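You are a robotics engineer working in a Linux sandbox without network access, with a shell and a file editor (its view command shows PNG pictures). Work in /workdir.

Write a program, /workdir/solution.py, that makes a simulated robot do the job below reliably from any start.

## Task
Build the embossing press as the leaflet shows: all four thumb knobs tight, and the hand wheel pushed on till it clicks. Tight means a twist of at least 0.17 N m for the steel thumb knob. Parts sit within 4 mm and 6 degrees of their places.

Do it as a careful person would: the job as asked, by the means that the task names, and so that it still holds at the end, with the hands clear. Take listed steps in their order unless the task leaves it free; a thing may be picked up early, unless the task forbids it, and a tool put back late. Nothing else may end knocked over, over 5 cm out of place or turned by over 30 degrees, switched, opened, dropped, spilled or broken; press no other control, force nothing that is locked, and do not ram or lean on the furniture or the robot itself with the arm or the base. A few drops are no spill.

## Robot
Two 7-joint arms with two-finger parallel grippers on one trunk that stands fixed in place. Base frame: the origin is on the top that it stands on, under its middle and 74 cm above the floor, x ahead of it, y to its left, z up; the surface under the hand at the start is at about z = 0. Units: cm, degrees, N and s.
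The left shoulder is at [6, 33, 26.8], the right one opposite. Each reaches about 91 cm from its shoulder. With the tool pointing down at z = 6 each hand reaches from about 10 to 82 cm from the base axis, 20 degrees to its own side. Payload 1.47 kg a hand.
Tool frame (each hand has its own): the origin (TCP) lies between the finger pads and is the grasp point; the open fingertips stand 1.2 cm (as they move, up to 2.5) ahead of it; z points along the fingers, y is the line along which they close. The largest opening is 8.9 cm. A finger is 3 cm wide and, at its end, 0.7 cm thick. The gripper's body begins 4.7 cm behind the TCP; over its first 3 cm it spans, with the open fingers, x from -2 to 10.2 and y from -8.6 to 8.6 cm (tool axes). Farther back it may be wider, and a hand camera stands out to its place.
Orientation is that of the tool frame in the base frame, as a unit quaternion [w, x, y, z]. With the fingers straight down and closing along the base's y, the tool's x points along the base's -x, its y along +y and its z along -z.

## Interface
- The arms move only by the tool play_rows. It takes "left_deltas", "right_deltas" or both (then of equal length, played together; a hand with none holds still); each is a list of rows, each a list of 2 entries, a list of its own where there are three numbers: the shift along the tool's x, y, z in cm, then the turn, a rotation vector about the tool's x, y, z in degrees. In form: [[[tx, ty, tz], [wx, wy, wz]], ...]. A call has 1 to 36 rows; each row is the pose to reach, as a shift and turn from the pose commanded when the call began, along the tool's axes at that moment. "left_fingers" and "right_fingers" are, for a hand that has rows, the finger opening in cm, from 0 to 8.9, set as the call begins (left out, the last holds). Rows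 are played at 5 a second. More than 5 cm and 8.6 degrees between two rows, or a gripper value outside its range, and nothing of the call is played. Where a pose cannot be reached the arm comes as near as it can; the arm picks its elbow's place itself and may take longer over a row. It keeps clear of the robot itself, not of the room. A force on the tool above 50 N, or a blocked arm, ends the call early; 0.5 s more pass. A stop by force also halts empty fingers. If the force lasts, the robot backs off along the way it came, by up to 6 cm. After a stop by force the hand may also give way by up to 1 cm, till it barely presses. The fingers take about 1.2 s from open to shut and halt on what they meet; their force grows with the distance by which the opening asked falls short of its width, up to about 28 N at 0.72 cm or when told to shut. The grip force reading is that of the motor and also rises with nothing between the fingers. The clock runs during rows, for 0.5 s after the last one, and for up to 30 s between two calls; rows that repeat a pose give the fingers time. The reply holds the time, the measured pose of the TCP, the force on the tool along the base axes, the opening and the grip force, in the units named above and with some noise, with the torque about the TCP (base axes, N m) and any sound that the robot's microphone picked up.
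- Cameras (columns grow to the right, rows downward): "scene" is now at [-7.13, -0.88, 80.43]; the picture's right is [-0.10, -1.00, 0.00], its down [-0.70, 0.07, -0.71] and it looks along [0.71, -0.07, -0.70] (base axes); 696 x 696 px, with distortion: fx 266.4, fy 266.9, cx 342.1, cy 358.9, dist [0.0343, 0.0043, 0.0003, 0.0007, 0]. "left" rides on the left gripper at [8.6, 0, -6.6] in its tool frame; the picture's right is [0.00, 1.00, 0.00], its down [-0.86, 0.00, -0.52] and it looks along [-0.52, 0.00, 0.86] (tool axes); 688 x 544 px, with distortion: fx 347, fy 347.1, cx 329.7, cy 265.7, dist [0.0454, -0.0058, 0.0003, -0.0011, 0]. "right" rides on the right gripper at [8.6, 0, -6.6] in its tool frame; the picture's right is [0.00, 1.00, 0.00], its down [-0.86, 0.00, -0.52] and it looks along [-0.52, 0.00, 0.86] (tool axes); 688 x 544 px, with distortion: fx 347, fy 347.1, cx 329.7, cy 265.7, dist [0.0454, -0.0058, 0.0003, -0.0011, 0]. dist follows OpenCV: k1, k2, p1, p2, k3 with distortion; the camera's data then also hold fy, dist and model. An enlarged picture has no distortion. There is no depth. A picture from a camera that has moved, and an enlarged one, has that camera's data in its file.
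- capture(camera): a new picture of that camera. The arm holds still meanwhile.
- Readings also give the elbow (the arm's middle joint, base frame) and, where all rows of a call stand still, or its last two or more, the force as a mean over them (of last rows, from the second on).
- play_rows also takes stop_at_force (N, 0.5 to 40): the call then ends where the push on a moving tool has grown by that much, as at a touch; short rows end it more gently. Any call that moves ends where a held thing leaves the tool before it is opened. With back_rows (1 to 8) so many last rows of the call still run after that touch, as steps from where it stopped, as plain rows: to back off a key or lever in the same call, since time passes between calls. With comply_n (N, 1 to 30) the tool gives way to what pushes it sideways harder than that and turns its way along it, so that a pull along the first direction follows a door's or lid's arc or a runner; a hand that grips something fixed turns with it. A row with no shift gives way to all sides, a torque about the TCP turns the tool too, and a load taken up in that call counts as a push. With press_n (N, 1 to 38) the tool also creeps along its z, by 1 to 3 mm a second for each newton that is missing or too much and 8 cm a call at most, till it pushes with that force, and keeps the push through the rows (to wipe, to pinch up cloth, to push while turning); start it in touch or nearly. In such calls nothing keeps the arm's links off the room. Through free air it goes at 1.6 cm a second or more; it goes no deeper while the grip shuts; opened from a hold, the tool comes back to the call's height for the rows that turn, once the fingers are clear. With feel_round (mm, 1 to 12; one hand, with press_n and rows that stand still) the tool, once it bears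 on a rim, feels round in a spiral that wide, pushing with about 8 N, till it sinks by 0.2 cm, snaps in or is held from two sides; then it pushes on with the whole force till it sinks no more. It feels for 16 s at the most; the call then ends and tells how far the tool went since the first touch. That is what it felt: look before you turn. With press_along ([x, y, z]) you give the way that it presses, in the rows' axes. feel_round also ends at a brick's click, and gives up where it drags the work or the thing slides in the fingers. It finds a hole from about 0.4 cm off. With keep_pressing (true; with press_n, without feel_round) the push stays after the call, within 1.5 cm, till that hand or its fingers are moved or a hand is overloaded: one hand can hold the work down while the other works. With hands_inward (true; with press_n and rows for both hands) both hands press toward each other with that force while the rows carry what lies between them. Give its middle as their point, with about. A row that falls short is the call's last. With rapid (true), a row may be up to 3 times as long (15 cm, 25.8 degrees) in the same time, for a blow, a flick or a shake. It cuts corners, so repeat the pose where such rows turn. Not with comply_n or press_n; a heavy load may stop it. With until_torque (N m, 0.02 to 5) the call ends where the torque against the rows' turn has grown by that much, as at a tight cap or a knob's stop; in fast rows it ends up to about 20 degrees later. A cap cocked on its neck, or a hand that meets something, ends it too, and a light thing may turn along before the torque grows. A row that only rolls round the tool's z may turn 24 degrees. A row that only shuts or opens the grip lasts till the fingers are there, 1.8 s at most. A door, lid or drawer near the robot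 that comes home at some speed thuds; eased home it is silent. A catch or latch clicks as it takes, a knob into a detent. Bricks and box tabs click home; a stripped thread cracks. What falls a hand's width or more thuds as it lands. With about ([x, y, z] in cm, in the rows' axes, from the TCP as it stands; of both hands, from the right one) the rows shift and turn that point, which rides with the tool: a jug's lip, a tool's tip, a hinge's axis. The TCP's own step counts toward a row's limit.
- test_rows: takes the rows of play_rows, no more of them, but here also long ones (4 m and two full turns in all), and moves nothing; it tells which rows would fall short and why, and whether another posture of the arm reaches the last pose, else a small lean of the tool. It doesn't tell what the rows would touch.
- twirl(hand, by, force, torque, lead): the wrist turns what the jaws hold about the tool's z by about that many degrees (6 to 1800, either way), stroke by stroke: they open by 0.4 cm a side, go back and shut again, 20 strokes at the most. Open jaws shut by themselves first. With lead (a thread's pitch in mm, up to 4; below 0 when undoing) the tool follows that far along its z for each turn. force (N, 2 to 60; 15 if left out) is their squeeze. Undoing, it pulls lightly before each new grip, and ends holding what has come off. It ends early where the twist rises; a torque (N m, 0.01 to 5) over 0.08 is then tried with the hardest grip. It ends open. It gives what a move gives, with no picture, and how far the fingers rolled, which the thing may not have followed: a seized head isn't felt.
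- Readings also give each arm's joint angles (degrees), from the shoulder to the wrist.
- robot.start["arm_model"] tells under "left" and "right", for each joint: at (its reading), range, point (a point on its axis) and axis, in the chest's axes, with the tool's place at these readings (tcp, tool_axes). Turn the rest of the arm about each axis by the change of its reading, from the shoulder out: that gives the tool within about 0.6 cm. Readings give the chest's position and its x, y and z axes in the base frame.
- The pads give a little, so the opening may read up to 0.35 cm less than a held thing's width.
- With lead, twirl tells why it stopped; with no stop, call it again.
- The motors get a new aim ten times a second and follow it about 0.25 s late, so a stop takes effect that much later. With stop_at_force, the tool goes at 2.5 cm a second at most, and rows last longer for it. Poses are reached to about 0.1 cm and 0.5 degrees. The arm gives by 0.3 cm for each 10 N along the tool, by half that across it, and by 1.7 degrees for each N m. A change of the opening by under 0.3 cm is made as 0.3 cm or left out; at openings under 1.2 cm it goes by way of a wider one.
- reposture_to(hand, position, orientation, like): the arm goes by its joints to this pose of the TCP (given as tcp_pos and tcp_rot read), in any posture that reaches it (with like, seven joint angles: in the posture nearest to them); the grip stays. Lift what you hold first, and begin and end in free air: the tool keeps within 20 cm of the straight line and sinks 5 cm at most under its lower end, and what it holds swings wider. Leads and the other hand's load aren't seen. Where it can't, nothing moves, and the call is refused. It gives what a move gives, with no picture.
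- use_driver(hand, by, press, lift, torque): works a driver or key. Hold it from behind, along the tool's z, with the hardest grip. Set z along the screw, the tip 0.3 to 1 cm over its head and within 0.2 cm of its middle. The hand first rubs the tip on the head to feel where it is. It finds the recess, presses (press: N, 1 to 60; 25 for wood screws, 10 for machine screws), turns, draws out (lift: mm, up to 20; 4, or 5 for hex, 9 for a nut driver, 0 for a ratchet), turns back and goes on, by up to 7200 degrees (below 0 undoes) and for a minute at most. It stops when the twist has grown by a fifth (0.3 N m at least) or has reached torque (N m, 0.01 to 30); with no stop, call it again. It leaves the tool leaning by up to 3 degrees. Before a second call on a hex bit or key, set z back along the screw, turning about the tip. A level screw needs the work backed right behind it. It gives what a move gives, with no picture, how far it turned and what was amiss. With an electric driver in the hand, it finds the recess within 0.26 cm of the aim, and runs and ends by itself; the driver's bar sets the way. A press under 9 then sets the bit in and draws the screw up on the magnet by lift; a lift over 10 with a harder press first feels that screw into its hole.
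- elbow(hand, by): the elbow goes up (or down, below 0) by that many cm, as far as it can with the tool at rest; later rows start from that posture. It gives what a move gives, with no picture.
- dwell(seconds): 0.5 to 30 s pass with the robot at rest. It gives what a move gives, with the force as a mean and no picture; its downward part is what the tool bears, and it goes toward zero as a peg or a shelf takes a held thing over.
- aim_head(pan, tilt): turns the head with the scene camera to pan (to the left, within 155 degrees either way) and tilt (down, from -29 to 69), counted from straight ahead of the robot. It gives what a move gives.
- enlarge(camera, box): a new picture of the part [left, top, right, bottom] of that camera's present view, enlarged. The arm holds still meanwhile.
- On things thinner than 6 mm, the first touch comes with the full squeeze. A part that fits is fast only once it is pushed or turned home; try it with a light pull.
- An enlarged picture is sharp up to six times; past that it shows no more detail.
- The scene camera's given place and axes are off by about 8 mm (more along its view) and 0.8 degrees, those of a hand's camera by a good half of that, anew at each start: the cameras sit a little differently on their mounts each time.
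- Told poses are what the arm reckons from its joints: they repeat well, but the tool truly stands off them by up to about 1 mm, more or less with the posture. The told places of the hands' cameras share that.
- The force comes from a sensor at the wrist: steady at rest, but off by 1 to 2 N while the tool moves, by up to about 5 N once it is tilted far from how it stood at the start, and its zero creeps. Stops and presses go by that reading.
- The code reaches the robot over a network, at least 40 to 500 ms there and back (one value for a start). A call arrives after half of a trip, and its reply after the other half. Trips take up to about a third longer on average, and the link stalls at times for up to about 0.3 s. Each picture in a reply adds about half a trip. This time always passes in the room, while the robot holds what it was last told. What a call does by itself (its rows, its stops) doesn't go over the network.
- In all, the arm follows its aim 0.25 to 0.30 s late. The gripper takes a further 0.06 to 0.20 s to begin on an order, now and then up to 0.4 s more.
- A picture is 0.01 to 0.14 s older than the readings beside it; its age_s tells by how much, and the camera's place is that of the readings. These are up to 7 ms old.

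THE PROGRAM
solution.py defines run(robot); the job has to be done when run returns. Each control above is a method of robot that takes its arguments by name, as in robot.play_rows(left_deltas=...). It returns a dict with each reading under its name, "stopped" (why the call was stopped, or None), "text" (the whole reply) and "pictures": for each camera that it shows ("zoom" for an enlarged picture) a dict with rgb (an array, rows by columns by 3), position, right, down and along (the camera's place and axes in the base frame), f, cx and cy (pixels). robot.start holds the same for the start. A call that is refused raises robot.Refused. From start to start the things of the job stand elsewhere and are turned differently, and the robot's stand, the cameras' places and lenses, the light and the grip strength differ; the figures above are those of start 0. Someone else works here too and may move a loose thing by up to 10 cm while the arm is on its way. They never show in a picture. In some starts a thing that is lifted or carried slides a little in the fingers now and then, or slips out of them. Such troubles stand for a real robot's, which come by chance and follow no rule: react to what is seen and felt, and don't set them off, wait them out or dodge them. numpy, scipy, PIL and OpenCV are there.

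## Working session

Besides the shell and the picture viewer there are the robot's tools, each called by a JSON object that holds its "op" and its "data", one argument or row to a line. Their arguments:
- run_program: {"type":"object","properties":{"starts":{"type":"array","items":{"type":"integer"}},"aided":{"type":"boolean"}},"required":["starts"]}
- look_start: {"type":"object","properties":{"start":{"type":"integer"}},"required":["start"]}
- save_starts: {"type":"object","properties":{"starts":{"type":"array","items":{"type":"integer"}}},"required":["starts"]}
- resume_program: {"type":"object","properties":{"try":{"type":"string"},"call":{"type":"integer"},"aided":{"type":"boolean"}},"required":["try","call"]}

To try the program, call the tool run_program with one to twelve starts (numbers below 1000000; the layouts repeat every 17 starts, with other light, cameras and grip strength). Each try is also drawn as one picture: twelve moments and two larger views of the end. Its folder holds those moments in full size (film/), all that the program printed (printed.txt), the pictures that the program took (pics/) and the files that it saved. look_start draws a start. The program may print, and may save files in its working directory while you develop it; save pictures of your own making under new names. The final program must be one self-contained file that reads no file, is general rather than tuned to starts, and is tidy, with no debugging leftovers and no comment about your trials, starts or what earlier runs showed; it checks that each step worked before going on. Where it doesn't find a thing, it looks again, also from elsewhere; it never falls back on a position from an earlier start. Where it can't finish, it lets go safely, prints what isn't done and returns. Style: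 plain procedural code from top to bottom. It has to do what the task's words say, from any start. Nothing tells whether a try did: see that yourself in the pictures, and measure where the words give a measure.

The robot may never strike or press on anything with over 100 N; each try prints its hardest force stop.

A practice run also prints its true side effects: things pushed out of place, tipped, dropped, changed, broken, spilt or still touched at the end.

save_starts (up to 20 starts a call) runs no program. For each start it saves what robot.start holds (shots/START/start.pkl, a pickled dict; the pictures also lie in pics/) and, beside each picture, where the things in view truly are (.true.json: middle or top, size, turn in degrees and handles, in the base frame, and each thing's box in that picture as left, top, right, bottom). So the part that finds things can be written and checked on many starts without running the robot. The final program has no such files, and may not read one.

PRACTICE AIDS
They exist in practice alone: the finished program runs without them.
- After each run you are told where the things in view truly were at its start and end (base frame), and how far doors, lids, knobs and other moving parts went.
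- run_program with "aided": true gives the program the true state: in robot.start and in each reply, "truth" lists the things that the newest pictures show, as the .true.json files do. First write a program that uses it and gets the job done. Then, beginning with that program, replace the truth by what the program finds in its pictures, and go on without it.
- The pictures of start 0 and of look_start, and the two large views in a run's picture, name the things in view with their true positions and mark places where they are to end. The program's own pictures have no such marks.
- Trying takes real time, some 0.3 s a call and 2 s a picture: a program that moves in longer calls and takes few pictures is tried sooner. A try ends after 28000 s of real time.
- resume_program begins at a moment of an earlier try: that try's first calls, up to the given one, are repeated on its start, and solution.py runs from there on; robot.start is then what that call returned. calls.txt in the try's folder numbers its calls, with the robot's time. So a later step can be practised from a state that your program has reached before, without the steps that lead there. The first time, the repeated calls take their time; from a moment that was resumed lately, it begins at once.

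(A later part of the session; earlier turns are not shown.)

```bash
cd /workdir/dev; cat p4_scene.py p5_grips.py
```

```text
# ---------------------------------------------------------------- the scene

def seat_pose(hand, kind, seat):
    return W['base'][hand] @ frame(seat, SIDEWAYS if kind == 'hand wheel' else KIT[kind]['stand'])


def free_seats(kind):
    return [seat for seat in SEATS[kind] if not any((p['kind'], p['seat']) == (kind, seat) for p in W['parts'])]


def middle_of(kind, T):
    return apply(T, KIT[kind]['middle'])


def things(hand, but=None):
    """Kinds and poses of the base and of all the parts whose place is known, but one."""
    return [('base', W['base'][hand])] + [
        (p['kind'], p['pose'] if p['seat'] is None else seat_pose(hand, p['kind'], p['seat']))
        for p in W['parts'] if p is not but and not p['lost']]


def obstacles(hand, but=None):
    return solids_of(things(hand, but))


def overlap(kind, T, solids):
    return (distance(apply(T, KIT[kind]['skin']), solids) < .15).mean()


def find_base():
    """Unfolds both arms and looks for the press's base."""
    for y in (26, 14, 36):
        found = []
        for hand, side in HANDS.items():
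            swing(hand, frame((51, y * side, 34), SCAN))
            set_fingers(hand, 8.9)
            view = look(hand)
            W['mat'][hand] = guess_mat_tint(view)
            found += search(view, 'base')[:1]
        merit, T = max(found, key=lambda t: t[0], default=(0, None))
        if merit > .3:
            T = frame((*T[:2, 3], MAT_Z + PLATE), turn(Z, turn_of(T)[2]))
            W.update(base={hand: T for hand in HANDS}, middle=T[1, 3])
            return
    raise Trouble('the base of the press was not found')


def calibrate(hand):
    """Measures the base from all round, and with it how the camera truly sits on the hand and how it shows the mat."""
    take_turn(hand)
    base, views = W['base'][hand], []
    for yaw, lean, height in ((180, -20 * HANDS[hand] * X, 20), (90, 0 * X, 18), (180, 16 * Y, 18), (270, 0 * X, 18),
                              (180, -18 * Y, 20), (180, 10 * HANDS[hand] * X, 26)):
        if swing(hand, frame(base[:3, 3] + height * turn(lean, 1)[:, 2], turn(lean, 1) @ upright(yaw))):
            views.append(look(hand))
    beside = apply(base, [(x, y, -PLATE) for x in range(-6, 11) for y in (-15, 11.5)])
    W['mat'][hand] = np.median(np.vstack([sample(tints(view), project(view, beside)[0])[in_sight(view, beside)]
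                                          for view in views]), 0)
    leeway = [.5, .5, .5, .6, .6, .6, .3] + [2, 2, .01, .001, .001, 5] + [.04] * 3 * len(views)
    x = np.zeros(len(leeway))

    def guess(x):
        return [corrected(dict(view, told=frame(slip) @ view['told']), x[:7])
                for view, slip in zip(views, x[13:].reshape(-1, 3))], base @ nudge(x[7:13])

    def misfits(x):
        cameras, T = guess(x)
        return np.concatenate([misfit(camera, T, match) for camera, match in zip(cameras, matches)])

    matches = []
    for view in views:
        start = colour_match(view, 'base', base, 45)[1]
        T, _ = max((fit([view], 'base', frame((dx, dy, 0)) @ start, (1, 1, 1, .5, .5, 2), .7)
                    for dx in (-.8, 0, .8) for dy in (-.8, 0, .8)), key=lambda t: t[1])
        matches.append(match_edges(view, KIT['base'], T, .12))
    for reach in (2, 1, .5):
        x = adjust(x, leeway, misfits, reach)
    for reach in (.35, .25, .17, .12, .1, .08):
        cameras, T = guess(x)
        matches = [match_edges(camera, KIT['base'], T, reach) for camera in cameras]
        x = adjust(x, leeway, misfits, reach)
    if (abs(misfits(x)) < .06).sum() < .4 * sum(match['count'] for match in matches):
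        raise Trouble('the base of the press could not be measured')
    W['mount'][hand], W['base'][hand] = x[:7], guess(x)[1]


def take_stock(views):
    """Notes the parts that the views show lying on the mat; tells how many of each kind are missing."""
    W['parts'], missing = [], {kind: len(seats) for kind, seats in SEATS.items()}
    found = [(merit, kind, T, view) for view in views for kind in SEATS
             for merit, T in search(view, kind, obstacles('left')) if merit > .2]
    for _, kind, T, view in sorted(found, key=lambda t: -t[0] * KIT[t[1]]['radius'] ** .25):
        covered = hidden(view['camera'][:3, 3], apply(T, KIT[kind]['skin']), obstacles('left')).mean()
        if missing[kind] and covered < .4 and overlap(kind, T, obstacles('left')) < .3:
            W['parts'].append(dict(kind=kind, pose=T, seat=None, lost=False))
            missing[kind] -= 1
    return missing


def fence_in(views):
    """Measures the mat's board, and notes what else the arms keep off: the table, the leaflet and the wall."""
    corners = np.array([ground(view, pixel, MAT_Z) for view in views for pixel in mat_outline(view)[:, 0]])
    (x0, y0, _), (x1, y1, _) = corners.min(0) - .5, corners.max(0) + .5
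    leaflet = moved(frame((x0 - 1, W['middle'], 0), turn(Y, -32)), [box(-20, 0, -40, 40, 0, 32)])
    W['board'] = box(x0, x1, y0, y1, -3, MAT_Z)
    W['fences'] = [box(x0, x1, y0, y1, -3, MAT_Z + .1), box(0, 100, -100, 100, -9, .1),
                   box(-30, 100, y1 + 19, y1 + 40, 0, 100)] + leaflet


def survey():
    """Looks over the mat, from more and more places till every part is found."""
    views = []
    for places in ([('left', 51, 22), ('right', 51, 22)], [('left', 46, 4)], [('left', 45, 31), ('right', 45, 31)]):
        for hand, x, y in places:
            reach(hand, frame((x, W['middle'] + y * HANDS[hand], 32), SCAN), 8.9)
            views.append(look(hand))
        missing = take_stock(views)
        if not any(missing.values()):
            break
    fence_in(views[:2])
    for T in [part['pose'] for part in W['parts'] if 'roller' in part['kind']]:
        W['parts'] += [dict(kind='cradle', pose=resting('cradle', T[:3, :3] @ SIDEWAYS.T, apply(T, end * Z)), seat=None,
                            lost=False) for end in (-7.85, 7.85)]
    for kind, count in missing.items():
        W['parts'] += [dict(kind=kind, pose=frame((50, W['middle'], 0)), seat=None, lost=True) for _ in range(count)]


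# ---------------------------------------------------------------- parts that were moved or have fallen

def look_round(place):
    """Close views of a place from above and from all sides."""
    hand = 'left' if place[1] > W['middle'] else 'right'
    take_turn(hand)
    x, y, views = np.clip(place[0], 35, 60), W['middle'] + np.clip(place[1] - W['middle'], -42, 40), []
    for shift, lean, yaw in ((-6, -18, 0), (0, 0, 100), (0, 0, 20), (0, 0, -60), (0, 0, -140)):
        if swing(hand, frame((max(x + shift, 36 - lean / 5), y, 21), turn(Y, lean) @ upright(180 + yaw * HANDS[hand]))):
            if opening(hand) < 8.5:
                set_fingers(hand, 8.9)
            views.append(look(hand))
    if not views:
        raise Trouble(f'the {hand} arm does not move')
    return hand, views


def all_in_place(hand, views, but=None):
    """Checks the loose parts that the views show well; those that are gone count as lost."""
    gone = []
    for part in W['parts']:
        kind, T = part['kind'], part['pose']
        if kind in SEATS and part is not but and part['seat'] is None and not (part['lost'] or part.get('fresh')):
            cover, points = obstacles(hand, part), apply(T, KIT[kind]['skin'])
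            good = [view for view in views if norm(view['camera'][:3, 3] - T[:3, 3]) < 32
                    and in_sight(view, points, cover).mean() > .8]
            if good:
                there, share = fit(good, kind, T, ON_MAT, .35, cover)
                gone += [part] * int(share < .4 or gap(there, T)[0] > .6)
    for part in gone:
        part['lost'] = True
    return not gone


def credit(kind, T, solids):
    """What speaks for a pose besides its edges: a part neither floats nor sinks in.

    A knob on the mat mirrors it and shows few edges, while elsewhere any clutter may look like one.
    """
    points = apply(T, KIT[kind]['skin'])
    gaps = distance(points, solids + W['fences'])
    on_mat = abs(points[:, 2].min() - MAT_Z) < .2 and distance(points, W['fences'][:1]).min() < .2
    return -.15 * (gaps.min() > .2) - .3 * ((gaps < -.5).mean() > .1) + (kind == 'thumb knob') * (.12 if on_mat else -.05)


def spot(hand, views, part, place):
    """The likeliest pose of a lost part, with a merit: where it was, belongs or stands, else fallen, on or off the mat."""
    kind, known, found = part['kind'], things(hand), []
    hints = [part['pose']] + [seat_pose(hand, kind, seat) for seat in free_seats(kind)]
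    hints += [T for merit, T in search(views[0], kind) if merit > .2 and overlap(kind, T, solids_of(known)) < .3][:3]
    for beyond in (None, 0., .4, 1.):
        guesses = hints if beyond is None else guess_poses(views, kind, place, known, beyond)
        if guesses and kind == 'thumb knob' and beyond in (0, 1):
            guesses += [resting(kind, turn(Z, yaw) @ turn(X, tilt), middle_of(kind, guesses[0]), MAT_Z * (1 - beyond))
                        for tilt in (55, 90) for yaw in range(0, 360, 30)]
        if guesses:
            T, share = locate(views, kind, guesses, solids_of(known) + [W['board']])
            found.append((T, (share + credit(kind, T, solids_of(known))) * (overlap(kind, T, solids_of(known)) < .6)))
            if found[-1][1] > .68:
                break
    return max(found, key=lambda t: t[1])


def note(hand, part, T):
    """Notes where a part was seen; on its seat it counts as mounted, a knob or the wheel only when made fast."""
    kind = part['kind']
    lowest = apply(T, KIT[kind]['skin'])[:, 2].min()
    for floor in (0, MAT_Z):
        if abs(lowest - floor) < .25:
            axes = turn(Z, np.degrees(np.arctan2(T[1, 0], T[0, 0]))) if angle(T[:3, 2], Z) < 4 else T[:3, :3]
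            T = resting(kind, axes, middle_of(kind, T), floor)
    part.update(pose=T, lost=False, fresh=True)
    for seat in free_seats(kind):
        if alike(kind, T, seat_pose(hand, kind, seat), .35, 5) and part.get('fast', kind not in FASTENED):
            part['seat'] = seat


def find(part):
    """Looks for a lost part where it was last, then ever farther from there."""
    kind, last = part['kind'], middle_of(part['kind'], part['pose'])[:2]
    tiles = [np.array([x, W['middle'] + y]) for x in (38, 56) for y in (-44, -22, 0, 22, 44)]
    places = [last] + sorted(tiles, key=lambda tile: norm(tile - last))
    for _ in range(len(places) + 3):
        place = places.pop(0) if places else last
        hand, views = look_round(place)
        all_in_place(hand, views)
        T, share = spot(hand, views, part, place)
        if share > .45 and norm(middle_of(kind, T)[:2] - place) > 9:
            part['pose'] = T
            places.insert(0, middle_of(kind, T)[:2])
        elif share > .6:
            return note(hand, part, T)
    raise Trouble(f'the {kind} was not found')


# ---------------------------------------------------------------- choosing how to hold a part

# How a part is held for mounting, as it stands: the middle of the fingertips, the tool's yaws, the part's width there,
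# and how much wider the fingers are to go round it and to let it go.
GRIPS = {
    'lower block': ((0, 0, 1.7), [0], 2.2, 2., 1.),
    'steel roller': ((0, -1, -.9), [90, 270], 2.8, 1.8, 1.),
    'feed table': ((0, 0, 2.7), [90], 5.6, 2., .5),
    'tall block': ((0, 0, 1.9), [0], 2.2, 2., 1.),
    'rubber roller': ((0, -2, -.9), [90, 270], 2.8, 1.8, 1.),
    'pressure block': ((0, 0, .3), [90], 7.2, 1.6, 1.),
    'bridge': ((0, 0, 1.4), [90], 2., 2.4, 1.5),
    'thumb knob': ((0, 0, .55), [0], 2.42, 1.6, .8),
    'gear guard': ((0, -.5, 6), [90, 270], 5.2, 2., .6),
    'hand wheel': ((0, 0, 1.3), [0], 5.56, 2., 1.5),
}
ROUND = [turn(Z, a) @ X for a in range(0, 360, 30)]


def block_pinches(height):
    return ([((0, 0, height / 2), X, 7.2)] + [((x, 0, height / 2), Y, 2.2) for x in (0, -2.4, 2.4)]
            + [((x, 0, height / 2), Z, height) for x in (-2, 2)])


# Where else a part may be pinched, to turn it upright or to move it: the middle, the line of closing and the width.
PINCHES = {
    'lower block': block_pinches(2.6),
    'steel roller': [((0, 0, z), way, 2.8) for z in (-1, -4, 2) for way in ROUND[:6]],
    'feed table': [((0, y, 3.3), X, 5.6) for y in (0, -3.5, 3.5)] + [((0, y, 1.2), X, 2) for y in (0, -2.8, 2.8)]
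                  + [((0, 0, 1.2), Y, 8)] + [((x, y, 4.1), Y, .6) for x in (0, -1.5, 1.5) for y in (-5.5, 5.5)]
                  + [((x, y, 3.3), Z, .4) for x in (-2.3, 2.3) for y in (0, -2.5, 2.5)],
    'tall block': block_pinches(3.4),
    'rubber roller': [((0, 0, z), way, 2.8) for z in (-1, -4, 2) for way in ROUND[:6]],
    'pressure block': block_pinches(1.2),
    'bridge': [((0, y, 2.3), X, 2) for y in (0, -2.5, 2.5)] + [((0, 0, 2.3), Y, 7.9)]
              + [((0, y, .4), X, 7.2) for y in (0, -6, 6)],
    'thumb knob': [((0, 0, z), way, 2.42) for z in (1.15, .85, 1.45) for way in ROUND[:6]] + [((0, 0, .85), Z, 1.7)],
    'gear guard': [((0, 0, z), X, 5.2) for z in (4, 6.5, 1.5)] + [((x, 0, z), Y, 2.8) for x in (-2, 2) for z in (4, 6.5)],
    'hand wheel': [((0, 0, z), way, 5.56) for z in (2.1, 1.6, 2.6) for way in ROUND[:6]] + [((0, 0, 1.45), Z, 2.9)],
}

# How a part can lie: which way of its own points down, from how far off it settles so, and how good that is.
BLOCK_RESTS = [(-Z, 20, 2), (Y, 20, 1), (-Y, 20, 1), (Z, 5, 0)]
RESTS = {
    'lower block': BLOCK_RESTS,
    'steel roller': [(way, 15, 2) for way in ROUND],
    'feed table': [(-Z, 10, 2), (Z, 5, 0)] + [(.865 * way - .502 * Z, 35, 1) for way in ROUND[::3]],
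    'tall block': BLOCK_RESTS,
    'rubber roller': [(way, 15, 2) for way in ROUND],
    'pressure block': [(-Z, 30, 2), (Z, 30, 2), (Y, 5, 0), (-Y, 5, 0)],
    'bridge': [(-Z, 40, 2)] + [(.707 * (way + Z), 18, 1) for way in (X, -X)],
    'thumb knob': [(-Z, 20, 2), (Z, 5, 0)] + [(way, 15, 1) for way in ROUND],
    'gear guard': [(-Z, 6, 2)] + [(way, 30, 1) for way in ROUND[::3]],
    'hand wheel': [(-Z, 20, 2), (Z, 5, 0)] + [(way, 8, 1) for way in ROUND],
}


def clearance(T, width, solids, shifts=(0 * Z,)):
    """The least room, up to 1 cm, round the hand at the pose and shifted from there."""
    least, middles = 1., np.array([F[:3, 3] for _, F, _ in solids])
    for shift in shifts:
        there = frame(shift) @ T
        close = distance(middles, moved(there, gripper(width))) < [norm(half) + 1 for _, _, half in solids]
        points = apply(there, hand_skin(round(width, 1)))
        least = min(least, distance(points, [solid for solid, is_close in zip(solids, close) if is_close]).min())
        if least < 0:
            break
    return least


def room_for(T, width, wide, solids):
    """The room round the hand as it comes along its axis with the fingers wide, shuts them and rises."""
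    if any(near(T, blocked, 2.5, 12) for blocked in W['blocked']) or clearance(T, width + .3, solids) < .08:
        return 0.
    back = -T[:3, 2]
    shifts = [way * back for way in (0, 1.5, 3, 5, 6.5)] + [6.5 * back + 3 * Z, 6.5 * back + 7 * Z]
    return clearance(T, wide, solids, shifts)


def reachable(hand, T):
    """Whether the arm gets to the pose and over it, off its joints' ends and with room for its links."""
    low, high = np.transpose(W['arms'][hand]['range'])
    for goal in (T, aloft(T @ frame(-6.5 * Z))):
        joints = posture(hand, goal)
        within = (joints > low + 12).all() and (joints < high - 12).all() and joints[3] > 30 and joints[5] > 10
        if not (within and near(arm_pose(hand, joints), goal, .5, 2) and roomy(hand, joints)):
            return False
    return True


def hands_for(part):
    return sorted(HANDS, key=lambda hand: HANDS[hand] * (W['middle'] - part['pose'][1, 3]))


def awkward(T):
    return angle(T[:3, 2], -Z) / 30 + norm(turn_of(T[:3, :3] @ HOME.T)) / 400


def mounting_grip(part, seat):
    """The grip for mounting with the most room for the fingers and the easiest pose of the wrist, if there is one."""
    kind, options, solids = part['kind'], [], obstacles('left') + W['fences']
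    tips, yaws, width, wider, looser = GRIPS[kind]
    for spin in range(0, 360, max(10, KIT[kind]['repeat'])):
        for yaw in yaws:
            T = part['pose'] @ frame(axes=turn(Z, spin) @ KIT[kind]['stand'].T)
            T = T @ frame(tips + fingertip(width) * Z, upright(yaw))
            for extra in (wider, wider / 2) if angle(T[:3, 2], -Z) < 62 else ():
                room = room_for(T, width, width + extra, solids)
                merit = min(room, .8) + .3 * extra / wider - awkward(T) - .02 * np.sign(seat[1] or 1) * T[1, 0]
                if room > .2:
                    options.append((merit - (kind == 'gear guard' and yaw == 270), T, extra))
    for hand in ['left'] if kind == 'hand wheel' else hands_for(part):
        for _, T, extra in sorted(options, key=lambda t: -t[0]):
            if reachable(hand, T):
                return dict(hand=hand, held=inv(T) @ part['pose'], width=width, wide=width + extra, loose=width + looser)
    return None


def ways_to_rest(kind, held, width):
    """How a part held so can be set on the mat: (merit, the tool's tilt and height), the best first."""
    found, points, hand_points = [], apply(held, KIT[kind]['skin']), hand_skin(round(width + .3, 1))
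    for down, tolerance, rank in RESTS[kind]:
        down = held[:3, :3] @ down
        axis = np.cross(Z, down) + 1e-9
        for lean in (0, tolerance / 2, tolerance):
            tilt = max(0, angle(down, Z) - lean)
            if tilt < 66:
                axes = HOME @ turn(axis / norm(axis), -tilt)
                height = -(points @ axes[2]).min()
                if height + (hand_points @ axes[2]).min() > .2:
                    found.append((10 * rank - lean / 20 - tilt / 40, frame((MAT_Z + height) * Z, axes)))
    return sorted(found, key=lambda t: -t[0])


def free_place(hand, part, held, width, T):
    """Turns and shifts the tool's pose T to where the part that it holds has the most room on the mat, if anywhere.

    A part that is not upright should show its top to the left or right: from there the arm can lean in for it.
    """
    _, board, half = W['board']
    places = apply(board, [(x, y, 0) for x in spread(half[0] - 4, 2) for y in spread(half[1] - 4, 2)]) * (1, 1, 0)
    places = places[(places[:, 1] - W['middle']) * HANDS[hand] > -12]
    points, solids, options = KIT[part['kind']]['skin'], obstacles(hand, part), []
    points = points[::len(points) // 80 + 1]
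    for yaw in range(-135, 180, 45):
        turned = frame(axes=turn(Z, yaw)) @ T
        turned = frame(-middle_of(part['kind'], turned @ held) * (1, 1, 0)) @ turned
        spread_out = (places[:, None] + apply(turned @ held, points)).reshape(-1, 3)
        rooms = distance(spread_out, solids).reshape(len(places), -1).min(1)
        rooms *= (distance(spread_out * (1, 1, 0), [W['board']]) < 0).reshape(len(places), -1).all(1)
        merits = np.minimum(rooms, 6) - norm(places - (48, W['middle'] + 20 * HANDS[hand], 0), axis=1) / 25
        merits += 3 * abs((turned @ held)[1, 2]) - abs(yaw) / 200
        options += [(merits[k], frame(places[k]) @ turned) for k in np.argsort(-merits)[:12] if rooms[k] > 1.2]
    unreachable = []
    for _, goal in sorted(options, key=lambda t: -t[0]):
        shifts = [0 * Z, 3 * Z, 7 * Z, -3 * goal[:3, 2], -6 * goal[:3, 2]]
        if not any(near(goal, other, 10, 5) for other in unreachable) and clearance(goal, width + 1, solids + W['fences'][2:], shifts) > .6:
            if reachable(hand, goal):
                return goal
            unreachable.append(goal)
    return None


def resting_place(hand, part, held, width):
    """The tool's pose that sets the part down as well as may be, if there is one."""
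    for _, T in ways_to_rest(part['kind'], held, width)[:4]:
        goal = free_place(hand, part, held, width, T)
        if goal is not None:
            return goal
    return None


def pinches(part):
    """The tool's poses and widths that pinch the part from above without touching the table or the mat, with a merit."""
    for middle, way, width in PINCHES[part['kind']]:
        middle, way = apply(part['pose'], middle), part['pose'][:3, :3] @ way
        for y in (way, -way) if abs(way[2]) < .8 else ():
            for lean in range(-60, 61, 10):
                z = turn(y, lean) @ (y * y[2] - Z) / norm(y[:2])
                for side in (0, -.6, .6, -1.1, 1.1):
                    for depth in (1.6, 1., .6, .3):
                        T = frame(middle, np.stack([np.cross(y, z), y, z], 1)) @ frame((side, 0, depth - fingertip(width)))
                        tips = apply(T, [(a, b * (width / 2 + .7), fingertip(width)) for a in (-1.5, 1.5) for b in (-1, 1)])
                        if distance(tips, W['fences']).min() > .08 and z[2] < -.45:
                            yield min(depth, 1) - abs(side) / 3 - norm(middle - middle_of(part['kind'], part['pose'])) / 8, T, width


def turning_grip(part):
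    """The grip from which the part can be set down in a free place most nearly upright, if there is one."""
    options, solids = [], obstacles('left') + W['fences']
    for merit, T, width in pinches(part):
        rests = ways_to_rest(part['kind'], inv(T) @ part['pose'], width)
        if rests:
            options.append((merit + rests[0][0] - awkward(T), T, width, rests[0][1]))
    failed = []
    for _, T, width, rest in sorted(options, key=lambda t: -t[0]):
        held, wide = inv(T) @ part['pose'], min(width + 1.4, 8.9)
        if not any(near(T, other, 3, 4) for other in failed) and room_for(T, width, wide, solids) > .2:
            for hand in hands_for(part):
                if reachable(hand, T) and free_place(hand, part, held, width, rest) is not None:
                    return dict(hand=hand, held=held, width=width, wide=wide, loose=min(width + 1, 8.9))
            failed.append(T)
    return None
```

```bash
cd /workdir/dev; cat p6_steps.py; cat mk.py dbg.py
```

```text
# ---------------------------------------------------------------- picking up and setting down

def hand_pose(part):
    """Where the tool is when it holds the part as it lies."""
    return part['pose'] @ inv(part['held'])


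def holding(hand, part):
    return loaded(hand) and abs(opening(hand) - part['width'] + .15) < .45


def take(hand, part):
    """Shuts the fingers on the part, after a look from nearby and another from the last place; tells whether it is held."""
    kind, trusted = part['kind'], part.pop('fresh', False)
    if not reach(hand, hand_pose(part) @ frame(-6.5 * Z), part['wide']):
        W['blocked'].append(hand_pose(part))
        return False
    view, cover = look(hand), obstacles(hand, part)
    T, share = fit([view], kind, part['pose'], ON_MAT, .25 if trusted else .5, cover)
    if share > .55:
        part['pose'] = T
    elif trusted and share < .25:
        W['blocked'].append(hand_pose(part))
    if share < (.25 if trusted else .55) or not all_in_place(hand, [view], part):
        return False
    goal = hand_pose(part)
    move(hand, goal @ frame(-4.5 * Z))
    if feel(hand, goal, 5):
        W['blocked'].append(goal)
    else:
        T, share = fit([look(hand)], kind, part['pose'], ON_MAT, .35, cover)
        if trusted or (share > .5 and alike(kind, T, part['pose'], .3, 6)):
            set_fingers(hand, part['width'] - .9)
            if holding(hand, part):
                return True
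            W['blocked'].append(goal)
            set_fingers(hand, part['wide'])
    move(hand, goal @ frame(-6.5 * Z), step=1.5)
    return False


def lift(hand, part):
    """Lifts the part gently off what it lies on; gives the TCP's height at which it clears the press."""
    if not rise(hand, 3, step=1, stop_at_force=12):
        raise Miss('the part is stuck')
    lowest = apply(part['held'], KIT[part['kind']]['skin']) @ np.c_[Z, -W['aim'][hand][2, :3]]
    return W['base'][hand][2, 3] + POST_TOP + 2.5 + max(2.5, lowest.max())


def see_in_hand(hand, part, view):
    """Measures how the part lies in the fingers; tells whether it was seen there."""
    T, cover = view['tool'], obstacles(hand, part)
    pose, share = fit([view], part['kind'], T @ part['held'], (.03, .03, .005, .05, .05, .3), .17, cover, T[:3, :3])
    slides = [(0, 0, 0)] + [(x, z, 0) for x, z in ((.6, 0), (-.6, 0), (0, .6), (0, 1.2))]
    for x, z, tilt in slides + [(0, 0, tilt) for tilt in (-12, 12, -25, 25)]:
        start = T @ frame((x, 0, z), turn(Y, tilt)) @ part['held']
        other, better = fit([view], part['kind'], start, (.5, .05, .5, 1, 10, 1), .35, cover, T[:3, :3])
        if better > share + .08:
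            pose, share = other, better
        if share > .7:
            break
    if share > .45:
        part['held'] = inv(T) @ pose
    return share > .45


def release(hand, part):
    """Opens the fingers and draws back; the part counts as lost till it is seen again."""
    part.update(pose=tool(hand) @ part['held'], lost=True)
    set_fingers(hand, part['loose'])
    move(hand, W['aim'][hand] @ frame((-7 if W['aim'][hand][2, 2] < -.9 else -5) * Z), step=1.5)


def set_down(hand, part):
    """Puts the held part on a free place of the mat, as nearly upright as the grip allows, or else back where it lay."""
    lift(hand, part)
    height = HIGH + max(0, norm(apply(part['held'], KIT[part['kind']]['skin']), axis=1).max() - 4)
    if not move(hand, aloft(W['aim'][hand], height), stop_at_force=12):
        raise Miss('the part is stuck')
    see_in_hand(hand, part, look(hand))
    goal = resting_place(hand, part, part['held'], part['width'])
    goal = hand_pose(part) if goal is None else goal
    if not (swing(hand, aloft(goal, height), height) and move(hand, raised(goal, 4))):
        raise Miss('the place to set the part down was not reached')
    feel(hand, raised(goal, -.8), 4, [(0, 1.4)])
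    release(hand, part)


def clear_hand(hand, part):
    """Empties the hand after an attempt that went wrong."""
    for _ in range(2):
        W['aim'][hand] = tool(hand)
        if loaded(hand) and not part['lost']:
            try:
                set_down(hand, part)
            except Miss as miss:
                print(f"{part['kind']}: {miss}")
    if not part['lost']:
        W['aim'][hand] = tool(hand)
        if loaded(hand):
            feel(hand, raised(tool(hand), -tool(hand)[2, 3]), 4)
        release(hand, part)


# ---------------------------------------------------------------- mounting

# How far over its seat a part first meets what guides it, and how far over it the fingers have to stop.
ENTRY = {'lower block': 9.5, 'steel roller': 2.1, 'feed table': 1.6, 'tall block': 6.9, 'rubber roller': 2.1,
         'pressure block': 3.5, 'bridge': 2.3, 'thumb knob': 1.5, 'gear guard': 1.6, 'hand wheel': 1.25}
STOP = {'lower block': .75, 'feed table': .6, 'thumb knob': .9}
LEVEL = SIDEWAYS @ upright(90) @ turn(Z, -30)


def way_in(kind):
    """The line along which a part goes onto its seat, in the frame of the press's base."""
    return Y if kind == 'hand wheel' else Z


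def over_seat(hand, kind, seat, T):
    """How far out along its way in the pose is, and how far beside that line."""
    offset = apply(inv(W['base'][hand]), T[:3, 3]) - seat
    return offset @ way_in(kind), norm(np.cross(offset, way_in(kind)))


def height_over(hand, part, seat):
    return over_seat(hand, part['kind'], seat, tool(hand) @ part['held'])[0]


def started(hand, part, seat):
    """Whether a knob or the wheel already sits on the end of its post or shaft."""
    out, beside = over_seat(hand, part['kind'], seat, part['pose'])
    askew = angle(part['pose'][:3, 2], way_in(part['kind']))
    return part['kind'] in FASTENED and out < ENTRY[part['kind']] - .1 and beside < .35 and askew < 6


def held_goal(hand, part, seat, height, like=None):
    """The tool's pose that holds the part at that height over its seat, turned as nearly as may be like given axes."""
    kind, like = part['kind'], W['aim'][hand][:3, :3] if like is None else like
    past_gears = -.4 * Y * (kind == 'gear guard' and height > ENTRY[kind] + .45)
    S = seat_pose(hand, kind, seat + height * way_in(kind) + past_gears)
    spins = range(0, 360, KIT[kind]['repeat'] if KIT[kind]['repeat'] > 30 else 1)
    return max((S @ frame(axes=turn(Z, spin)) @ inv(part['held']) for spin in spins),
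               key=lambda T: np.trace(T[:3, :3].T @ like))


def line_up(hand, part, seat, heights):
    """Brings the held part nearer to its seat, measuring it and the base at each height."""
    kind = part['kind']
    for height in heights:
        if not move(hand, held_goal(hand, part, seat, height)):
            raise Miss('the way to the seat is blocked')
        view = look(hand)
        if not holding(hand, part) or not see_in_hand(hand, part, view):
            raise Miss('the part is not in the fingers as it was taken')
        cover = solids_of(things(hand, part)[1:] + [(kind, view['tool'] @ part['held'])])
        W['base'][hand] = fit([view], 'base', W['base'][hand], (.03, .03, .003, .001, .001, .02), .17, cover)[0]
        last = held_goal(hand, part, seat, STOP.get(kind, 0))
        askew = kind in FASTENED and angle(part['held'][:3, 2], -Z) > 5
        if askew or clearance(last, part['loose'], obstacles(hand, part) + W['fences']) < -.15:
            raise Miss('the part has slid too far in the fingers')


def lower(hand, part, seat, touch=6):
    """Lowers the part onto what guides it and on to its seat, feeling round where it gets no farther."""
    entry, stop = ENTRY[part['kind']], STOP.get(part['kind'], 0)
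    end = stop or -.3
    move(hand, held_goal(hand, part, seat, entry + .4))
    for _ in range(5):
        before = height_over(hand, part, seat)
        feel(hand, held_goal(hand, part, seat, end), touch, [(0, .8), (entry - end - .4, 99)])
        if height_over(hand, part, seat) > max(stop + .25, before - .3):
            press(hand, 6, feel_round=2, press_along=(-W['aim'][hand][2, :3]).tolist())
        if height_over(hand, part, seat) < stop + .25:
            return True
    return False


def check_seat(hand, part, seat):
    """Looks whether the part that was let go sits on its seat; in doubt it stays lost, for a closer look."""
    kind, view, cover = part['kind'], look(hand), obstacles(hand, part)
    place = seat_pose(hand, kind, seat)[:3, 3]
    fits = [fit([view], kind, frame(place + out * way_in(kind), part['pose'][:3, :3]), (.08, .08, .08, .5, .5, 20), .17,
                cover, part['pose'][:3, :3]) for out in (0, .5, 1)]
    T, share = fits[0]
    if share > .45 and share > max(other for _, other in fits[1:]):
        note(hand, part, T)


def slide_on(hand, part, seat):
    """Sets the part over its posts or pins, or into its notches."""
    entry, height = ENTRY[part['kind']], lift(hand, part)
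    if not travel(hand, held_goal(hand, part, seat, entry + 2.5, HOME + .3 * W['aim'][hand][:3, :3]), height):
        raise Miss('the way to the press is blocked')
    for heights in ((entry + 2.5, entry + .5), (entry + .5,), (entry + .5,)):
        line_up(hand, part, seat, heights)
        if lower(hand, part, seat):
            release(hand, part)
            return check_seat(hand, part, seat)
        rise(hand, entry + .5 - height_over(hand, part, seat), step=1)
    raise Miss('the part does not go down')


def start_thread(hand, part, seat):
    """Turns the knob on under a light push till it holds against a light pull."""
    for _ in range(3):
        rows = [[[0, 0, 0], step.tolist()] for step in roll(hand, 115)]
        act('play_rows', press_n=4, comply_n=2, about=part['held'][:3, 3].tolist(), **{hand + '_deltas': rows})
        W['aim'][hand] = tool(hand)
        if feel(hand, raised(tool(hand), .5), 4, [(0, 9)]):
            return
        if not lower(hand, part, seat, 4):
            break
        set_fingers(hand, part['loose'])
        unwind(hand, -125)
        set_fingers(hand, part['width'] - .9)
    raise Miss('the thread does not catch')


def screw_on(hand, part, seat):
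    """Sets the knob on its post, starts its thread, takes a new grip right over the post and twirls it tight."""
    if not started(hand, part, seat):
        height = lift(hand, part)
        like = upright(min(330, 310 - HANDS[hand] * bearing(hand, seat_pose(hand, 'thumb knob', seat) @ frame(axes=HOME))))
        if not travel(hand, held_goal(hand, part, seat, 4, like), height):
            raise Miss('the way to the press is blocked')
        line_up(hand, part, seat, (4, 2))
        if not lower(hand, part, seat, 4):
            raise Miss('the knob does not go onto its post')
    start_thread(hand, part, seat)
    height, tips = height_over(hand, part, seat), GRIPS['thumb knob'][0][2] + fingertip(part['width'])
    set_fingers(hand, part['loose'])
    part['held'] = frame(tips * Z, HOME)
    move(hand, held_goal(hand, part, seat, height), step=1)
    for _ in range(5):
        unwind(hand, -85)
        part['fast'] = 'torque asked' in act('twirl', hand=hand, by=1440, force=15, torque=.25, lead=1.25)['text']
        W['aim'][hand] = tool(hand)
        if part['fast'] or height_over(hand, part, seat) < -.4:
            break
    release(hand, part)
    check_seat(hand, part, seat)


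def push_on(hand, part, seat):
    """Pushes the hand wheel onto the end of the rubber roller till it clicks."""
    lift(hand, part)
    if not swing(hand, raised(held_goal(hand, part, seat, 4.5, LEVEL), 12)):
        raise Miss('the way to the press is blocked')
    line_up(hand, part, seat, (4.5, 1.8))
    W['clicked'] = False
    feel(hand, held_goal(hand, part, seat, 0), 6, [(0, 9)])
    press(hand, 16, comply_n=4)
    if height_over(hand, part, seat) > .8:
        press(hand, 16, feel_round=3)
    if height_over(hand, part, seat) > .8:
        move(hand, W['aim'][hand] @ frame(-3 * Z), step=1)
        raise Miss('the wheel does not go onto the shaft')
    if not W['clicked']:
        press(hand, 38, comply_n=4)
    part['fast'] = W['clicked']
    release(hand, part)
    check_seat(hand, part, seat)


def push_home(hand, part, seat):
    """Pushes the wheel that sits loosely on the shaft home with the shut fingers."""
    goal = frame(seat_pose(hand, 'hand wheel', seat + (2.9 + fingertip(1.5)) * Y)[:3, 3], LEVEL)
    part['lost'] = True
    if reach(hand, goal @ frame(-3.5 * Z), 1.5):
        feel(hand, goal, 5, [(0, 9)])
        press(hand, 38)
        part.update(fast=True, pose=frame(-over_seat(hand, 'hand wheel', seat, part['pose'])[0] * Y) @ part['pose'])
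        move(hand, goal @ frame(-3.5 * Z), step=1)


# ---------------------------------------------------------------- the job

def plan(kind, seat):
    """The next part to take and the grip for it: to mount it, else to turn it upright or to make room round it."""
    loose = [part for part in W['parts'] if part['seat'] is None and part['kind'] in SEATS]
    target = seat_pose('left', kind, seat)[:3, 3]
    for wanted in sorted((p for p in loose if p['kind'] == kind), key=lambda p: norm(p['pose'][:3, 3] - target)):
        grip = mounting_grip(wanted, seat)
        if grip:
            return wanted, grip, True
        points = apply(wanted['pose'], KIT[kind]['skin'])
        gaps = [distance(points, solids_of([(p['kind'], p['pose'])])).min() - 9 * (p is wanted) for p in loose]
        for part in [loose[k] for k in np.argsort(gaps)[:4] if gaps[k] < 6]:
            grip = (part is wanted or part.get('moved for') is not wanted) and turning_grip(part)
            if grip:
                part['moved for'] = wanted
                return part, grip, False
    raise Trouble(f'the {kind} lies where it cannot be gripped')


def attempt(kind, seat):
    """One try at a step, or at what has to come before it."""
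    for part in W['parts']:
        if part['kind'] == kind == 'hand wheel' and started('left', part, seat):
            return push_home('left', part, seat)
    part, grip, to_mount = plan(kind, seat)
    part.update(grip)
    hand = part['hand']
    try:
        if not take(hand, part):
            part['lost'] = True
        elif to_mount:
            {'thumb knob': screw_on, 'hand wheel': push_on}.get(kind, slide_on)(hand, part, seat)
        else:
            set_down(hand, part)
    except Miss as miss:
        print(f"{part['kind']}: {miss}")
        clear_hand(hand, part)


def find_lost():
    while any(part['lost'] for part in W['parts']):
        find(next(part for part in W['parts'] if part['lost']))


def build():
    for kind, seats in SEATS.items():
        for seat in seats:
            W['blocked'] = []
            find_lost()
            for _ in range(10):
                if seat in free_seats(kind):
                    attempt(kind, seat)
                    find_lost()
            if seat in free_seats(kind):
                raise Trouble(f'the {kind} does not go on')


def run(robot):
    start = robot.start
    W.update(robot=robot, reading=start, mount={hand: np.zeros(7) for hand in HANDS}, mat={}, parts=[], fences=[],
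             clicked=False, middle=0, arms=start['arm_model'], chest=frame(start['chest position'], np.transpose(start['chest axes'])))
    W['shoulder'] = {hand: apply(W['chest'], W['arms'][hand]['point'][0]) for hand in HANDS}
    W['aim'] = {hand: tool(hand) for hand in HANDS}
    try:
        find_base()
        for hand in HANDS:
            calibrate(hand)
        survey()
        build()
        print('The press is built.')
    except Trouble as trouble:
        print(f'Stopped: {trouble}. Not mounted:', ', '.join(kind for kind in SEATS for _ in free_seats(kind)))
    for hand in HANDS:
        park(hand)
"""mk.py final | dev | resume RUN CALL [code]"""
import sys,glob,pickle,base64,zlib
src=''.join(open(f).read() for f in sorted(glob.glob('/workdir/dev/p[0-9]_*.py')))
mode=sys.argv[1]
if mode!='final':
    d=open('/workdir/dev/dbg.py').read()
    if mode=='resume':
        D=pickle.load(open(f'/workdir/runs/{sys.argv[2]}/dbg.pkl','rb')); n=int(sys.argv[3])
        st=[s for s in D['states'] if s[0]<=n][-1]
        code=sys.argv[4] if len(sys.argv)>4 else 'build()'
        if code.endswith('.py'): code=open(code).read()
        print('state of call',st[0])
        d=d.replace('_RESUME = None',f'_RESUME = ({n}, {base64.b64encode(zlib.compress(st[1])).decode()!r}, {code!r})')
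    src+=d
    if mode=='dev' and len(sys.argv)>2: src+=open(sys.argv[2]).read()
compile(src,'s','exec')
open('/workdir/solution.py','w').write(src)
print(len(src.split('\n')),'lines')


# ================================================================ development only
import pickle as _pk, time as _tm, base64 as _b64, traceback as _tb, zlib as _zl
np.set_printoptions(precision=2, suppress=True, linewidth=220)
_D = dict(n=0, log=[], fits=[], views={}, depth=0, states=[], truth=None, quiet=0)


def _log(*a):
    _D['log'].append('  ' * _D['depth'] + ' '.join(str(x) for x in a))


def _pose(T):
    return f'{T[:3, 3]} r{turn_of(T)}'


def _wrap(name, show=None, after=None):
    inner = globals()[name]

    def outer(*a, **k):
        _log(f'> {name}', show(*a, **k) if show else '')
        _D['depth'] += 1
        try:
            out = inner(*a, **k)
        finally:
            _D['depth'] -= 1
        if after:
            _log(f'< {name}', after(out, *a, **k))
        return out
    globals()[name] = outer


_act = act


def act(name, **k):
    miss = None
    try:
        r = _act(name, **k)
    except Miss as e:
        if 'slipped' not in str(e):
            _log('REFUSED', name, e)
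            raise
        r, miss = W['reading'], e
    _D['n'] += 1
    if r.get('truth') is not None:
        _D['truth'] = r['truth']
    h = k.get('hand') or k.get('camera') or ('left' if 'left_deltas' in k else 'right')
    opts = {a: (len(b) if a.endswith('deltas') else np.round(b, 2).tolist() if isinstance(b, (float, list)) else b) for a, b in k.items() if a not in ('hand',)}
    opts = ' '.join(f'{a.split("_")[-1]}={b}' for a, b in opts.items())
    if 'left_tcp_pos' in r:
        T = tool(h)
        extra = [l for l in r['text'].split('\n') if not l.startswith(('left', 'right', 't:', 'chest', 'head'))]
        if name == 'play_rows' and h + '_deltas' in k and h in W['aim']:
            e = k[h + '_deltas'][-1]; E = W['aim'][h] @ nudge(np.r_[e[0], e[1]])
            extra.insert(0, f'e{T[:3,3] - E[:3,3]}')
        _log(f"#{_D['n']} t{r['t']:.0f} {h[0]} {name.replace('play_rows', '')} {opts} -> {T[:3,3]} rel{turn_of(T[:3,:3] @ HOME.T).round(1)} F{reading(h,'wrist_force')} M{reading(h,'ft_torque')} w{opening(h)} g{r[h+'_grip_force']} j{reading(h,'joint angles').round().astype(int)} el{reading(h,'elbow').round()}", ' | '.join(extra).replace('the force on the tool changed by as much as was asked; the commanded pose now lies on the row\'s line, as far along as the tool got', 'FORCE')[:700])
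    else:
        _log(f"#{_D['n']} {h[0]} {name}")
    if miss:
        raise miss
    return r


_make_view = make_view


def make_view(picture, hand, tool, width):
    v = _make_view(picture, hand, tool, width)
    v['id'] = _D['n']
    _D['views'][v['id']] = dict(picture={a: b for a, b in picture.items() if a != 'rgb'}, hand=hand, tool=tool, width=width, mount=W['mount'][hand].copy(), truth=_D['truth'])
    return v


_NAMES = {'lower block': 'lower b', 'tall block': 'tall b', 'bridge': 'press bridge', 'thumb knob': 'steel thumb'}
_fit, _search = fit, search


def _truth(kind, T):
    if not _D['truth'] or kind not in KIT:
        return ''
    s = KIT[kind]['skin']
    c = apply(T, (s.min(0) + s.max(0)) / 2)
    o = [t for t in _D['truth'] if t['name'].startswith(_NAMES.get(kind, kind))]
    if not o:
        return ''
    t = min(o, key=lambda t: norm(t['centre'] - c))
    return f"err{c - t['centre']} true yaw {t['yaw']} tilt {t['tilt']}"


def fit(views, kind, T, *a, **k):
    out = _fit(views, kind, T, *a, **k)
    if not _D['quiet']:
        _D['fits'].append(([v['id'] for v in views], kind, out[0], out[1]))
        _log(f"fit {[v['id'] for v in views]} {kind} share {out[1]:.2f} {_pose(out[0])} moved {out[0][:3,3] - T[:3,3]} {turn_of(out[0] @ inv(T))}", _truth(kind, out[0]))
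    return out


def search(view, kind, *a, **k):
    _D['quiet'] += 1
    out = _search(view, kind, *a, **k)
    _D['quiet'] -= 1
    u = []
    for m, T in out:
        if m > .12 and all(norm(T[:3, 3] - U[:3, 3]) > 1.5 for _, U in u):
            u.append((m, T))
    if u:
        _log('search', view['id'], kind, ' | '.join(f'{m:.2f} {T[:3,3].round(1)} {turn_of(T).round()}' for m, T in u))
    return out


def _state():
    _D['states'].append((_D['n'], _pk.dumps({a: b for a, b in W.items() if a not in ('robot', 'reading')})))
    return f"STATE {_D['n']}"


def _quiet(name):
    inner = globals()[name]

    def outer(*a, **k):
        _D['quiet'] += 1
        try:
            return inner(*a, **k)
        finally:
            _D['quiet'] -= 1
    globals()[name] = outer


_quiet('calibrate')
_quiet('locate')
_wrap('calibrate', lambda h: h, lambda o, h: f"{W['mount'][h]} base {_pose(W['base'][h])}")
_wrap('survey', None, lambda o, *a, **k: '; '.join(f"{p['kind']} {p['pose'][:3,3].round(1)} {turn_of(p['pose']).round()} {'LOST' * p['lost']}" for p in W['parts']))
_wrap('attempt', lambda kind, seat: f'{kind} {seat} {_state()}')
_wrap('plan', None, lambda o, *a: f"{o[0]['kind']} mount={o[2]} {o[1]['hand']} w{o[1]['width']} wide {o[1]['wide']:.1f} tilt {angle((o[0]['pose'] @ inv(o[1]['held']))[:3, 2], -Z):.0f} held {_pose(o[1]['held'])} cpu {_tm.process_time():.0f}")
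_wrap('find', lambda p: f"{p['kind']} {_state()}", lambda o, p: f"seat {p['seat']} {_pose(p['pose'])} tilt {angle(p['pose'][:3, 2], Z):.0f} {_truth(p['kind'], p['pose'])}")
_wrap('all_in_place', None, lambda o, *a, **k: f"{o} {[p['kind'] for p in W['parts'] if p['lost']]}")
_quiet('all_in_place')
for _n in ('take', 'set_down', 'clear_hand', 'check_seat', 'start_thread', 'push_home', 'lower'):
    _wrap(_n, lambda h, p, *a, **k: p['kind'], lambda o, h, p, *a, **k: f"{o} lost {p['lost']} seat {p['seat']}")
_wrap('see_in_hand', None, lambda o, h, p, *a, **k: f"{o} held {_pose(p['held'])}")
_spot, _print = spot, print


def spot(hand, views, part, place):
    T, share = _spot(hand, views, part, place)
    _D['fits'].append(([v['id'] for v in views], part['kind'], T, share))
    _log(f"spot {[v['id'] for v in views]} {part['kind']} share {share:.2f} {_pose(T)} cpu {_tm.process_time():.0f}")
    return T, share


def print(*a):
    _log('PRINT', *a)
    _print(*a)


_run = run
_RESUME = None


def run(robot):
    t = _tm.time()
    try:
        if _RESUME:
            W.update(_pk.loads(_zl.decompress(_b64.b64decode(_RESUME[1]))), robot=robot, reading=robot.start)
            _D['n'] = _RESUME[0]
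            if 'left_tcp_pos' not in robot.start:
                act('dwell', seconds=.5)
            exec(_RESUME[2], globals())
        else:
            _run(robot)
    except BaseException:
        _log(_tb.format_exc())
        print(_tb.format_exc()[-600:])
    finally:
        _state()
        open('log.txt', 'w').write('\n'.join(_D['log']) + '\n')
        _pk.dump({a: _D.get(a) for a in ('fits', 'views', 'states', 'drops')}, open('dbg.pkl', 'wb'))
        _print('calls', _D['n'], 'real', round(_tm.time() - t), 'cpu', round(_tm.process_time()))
```

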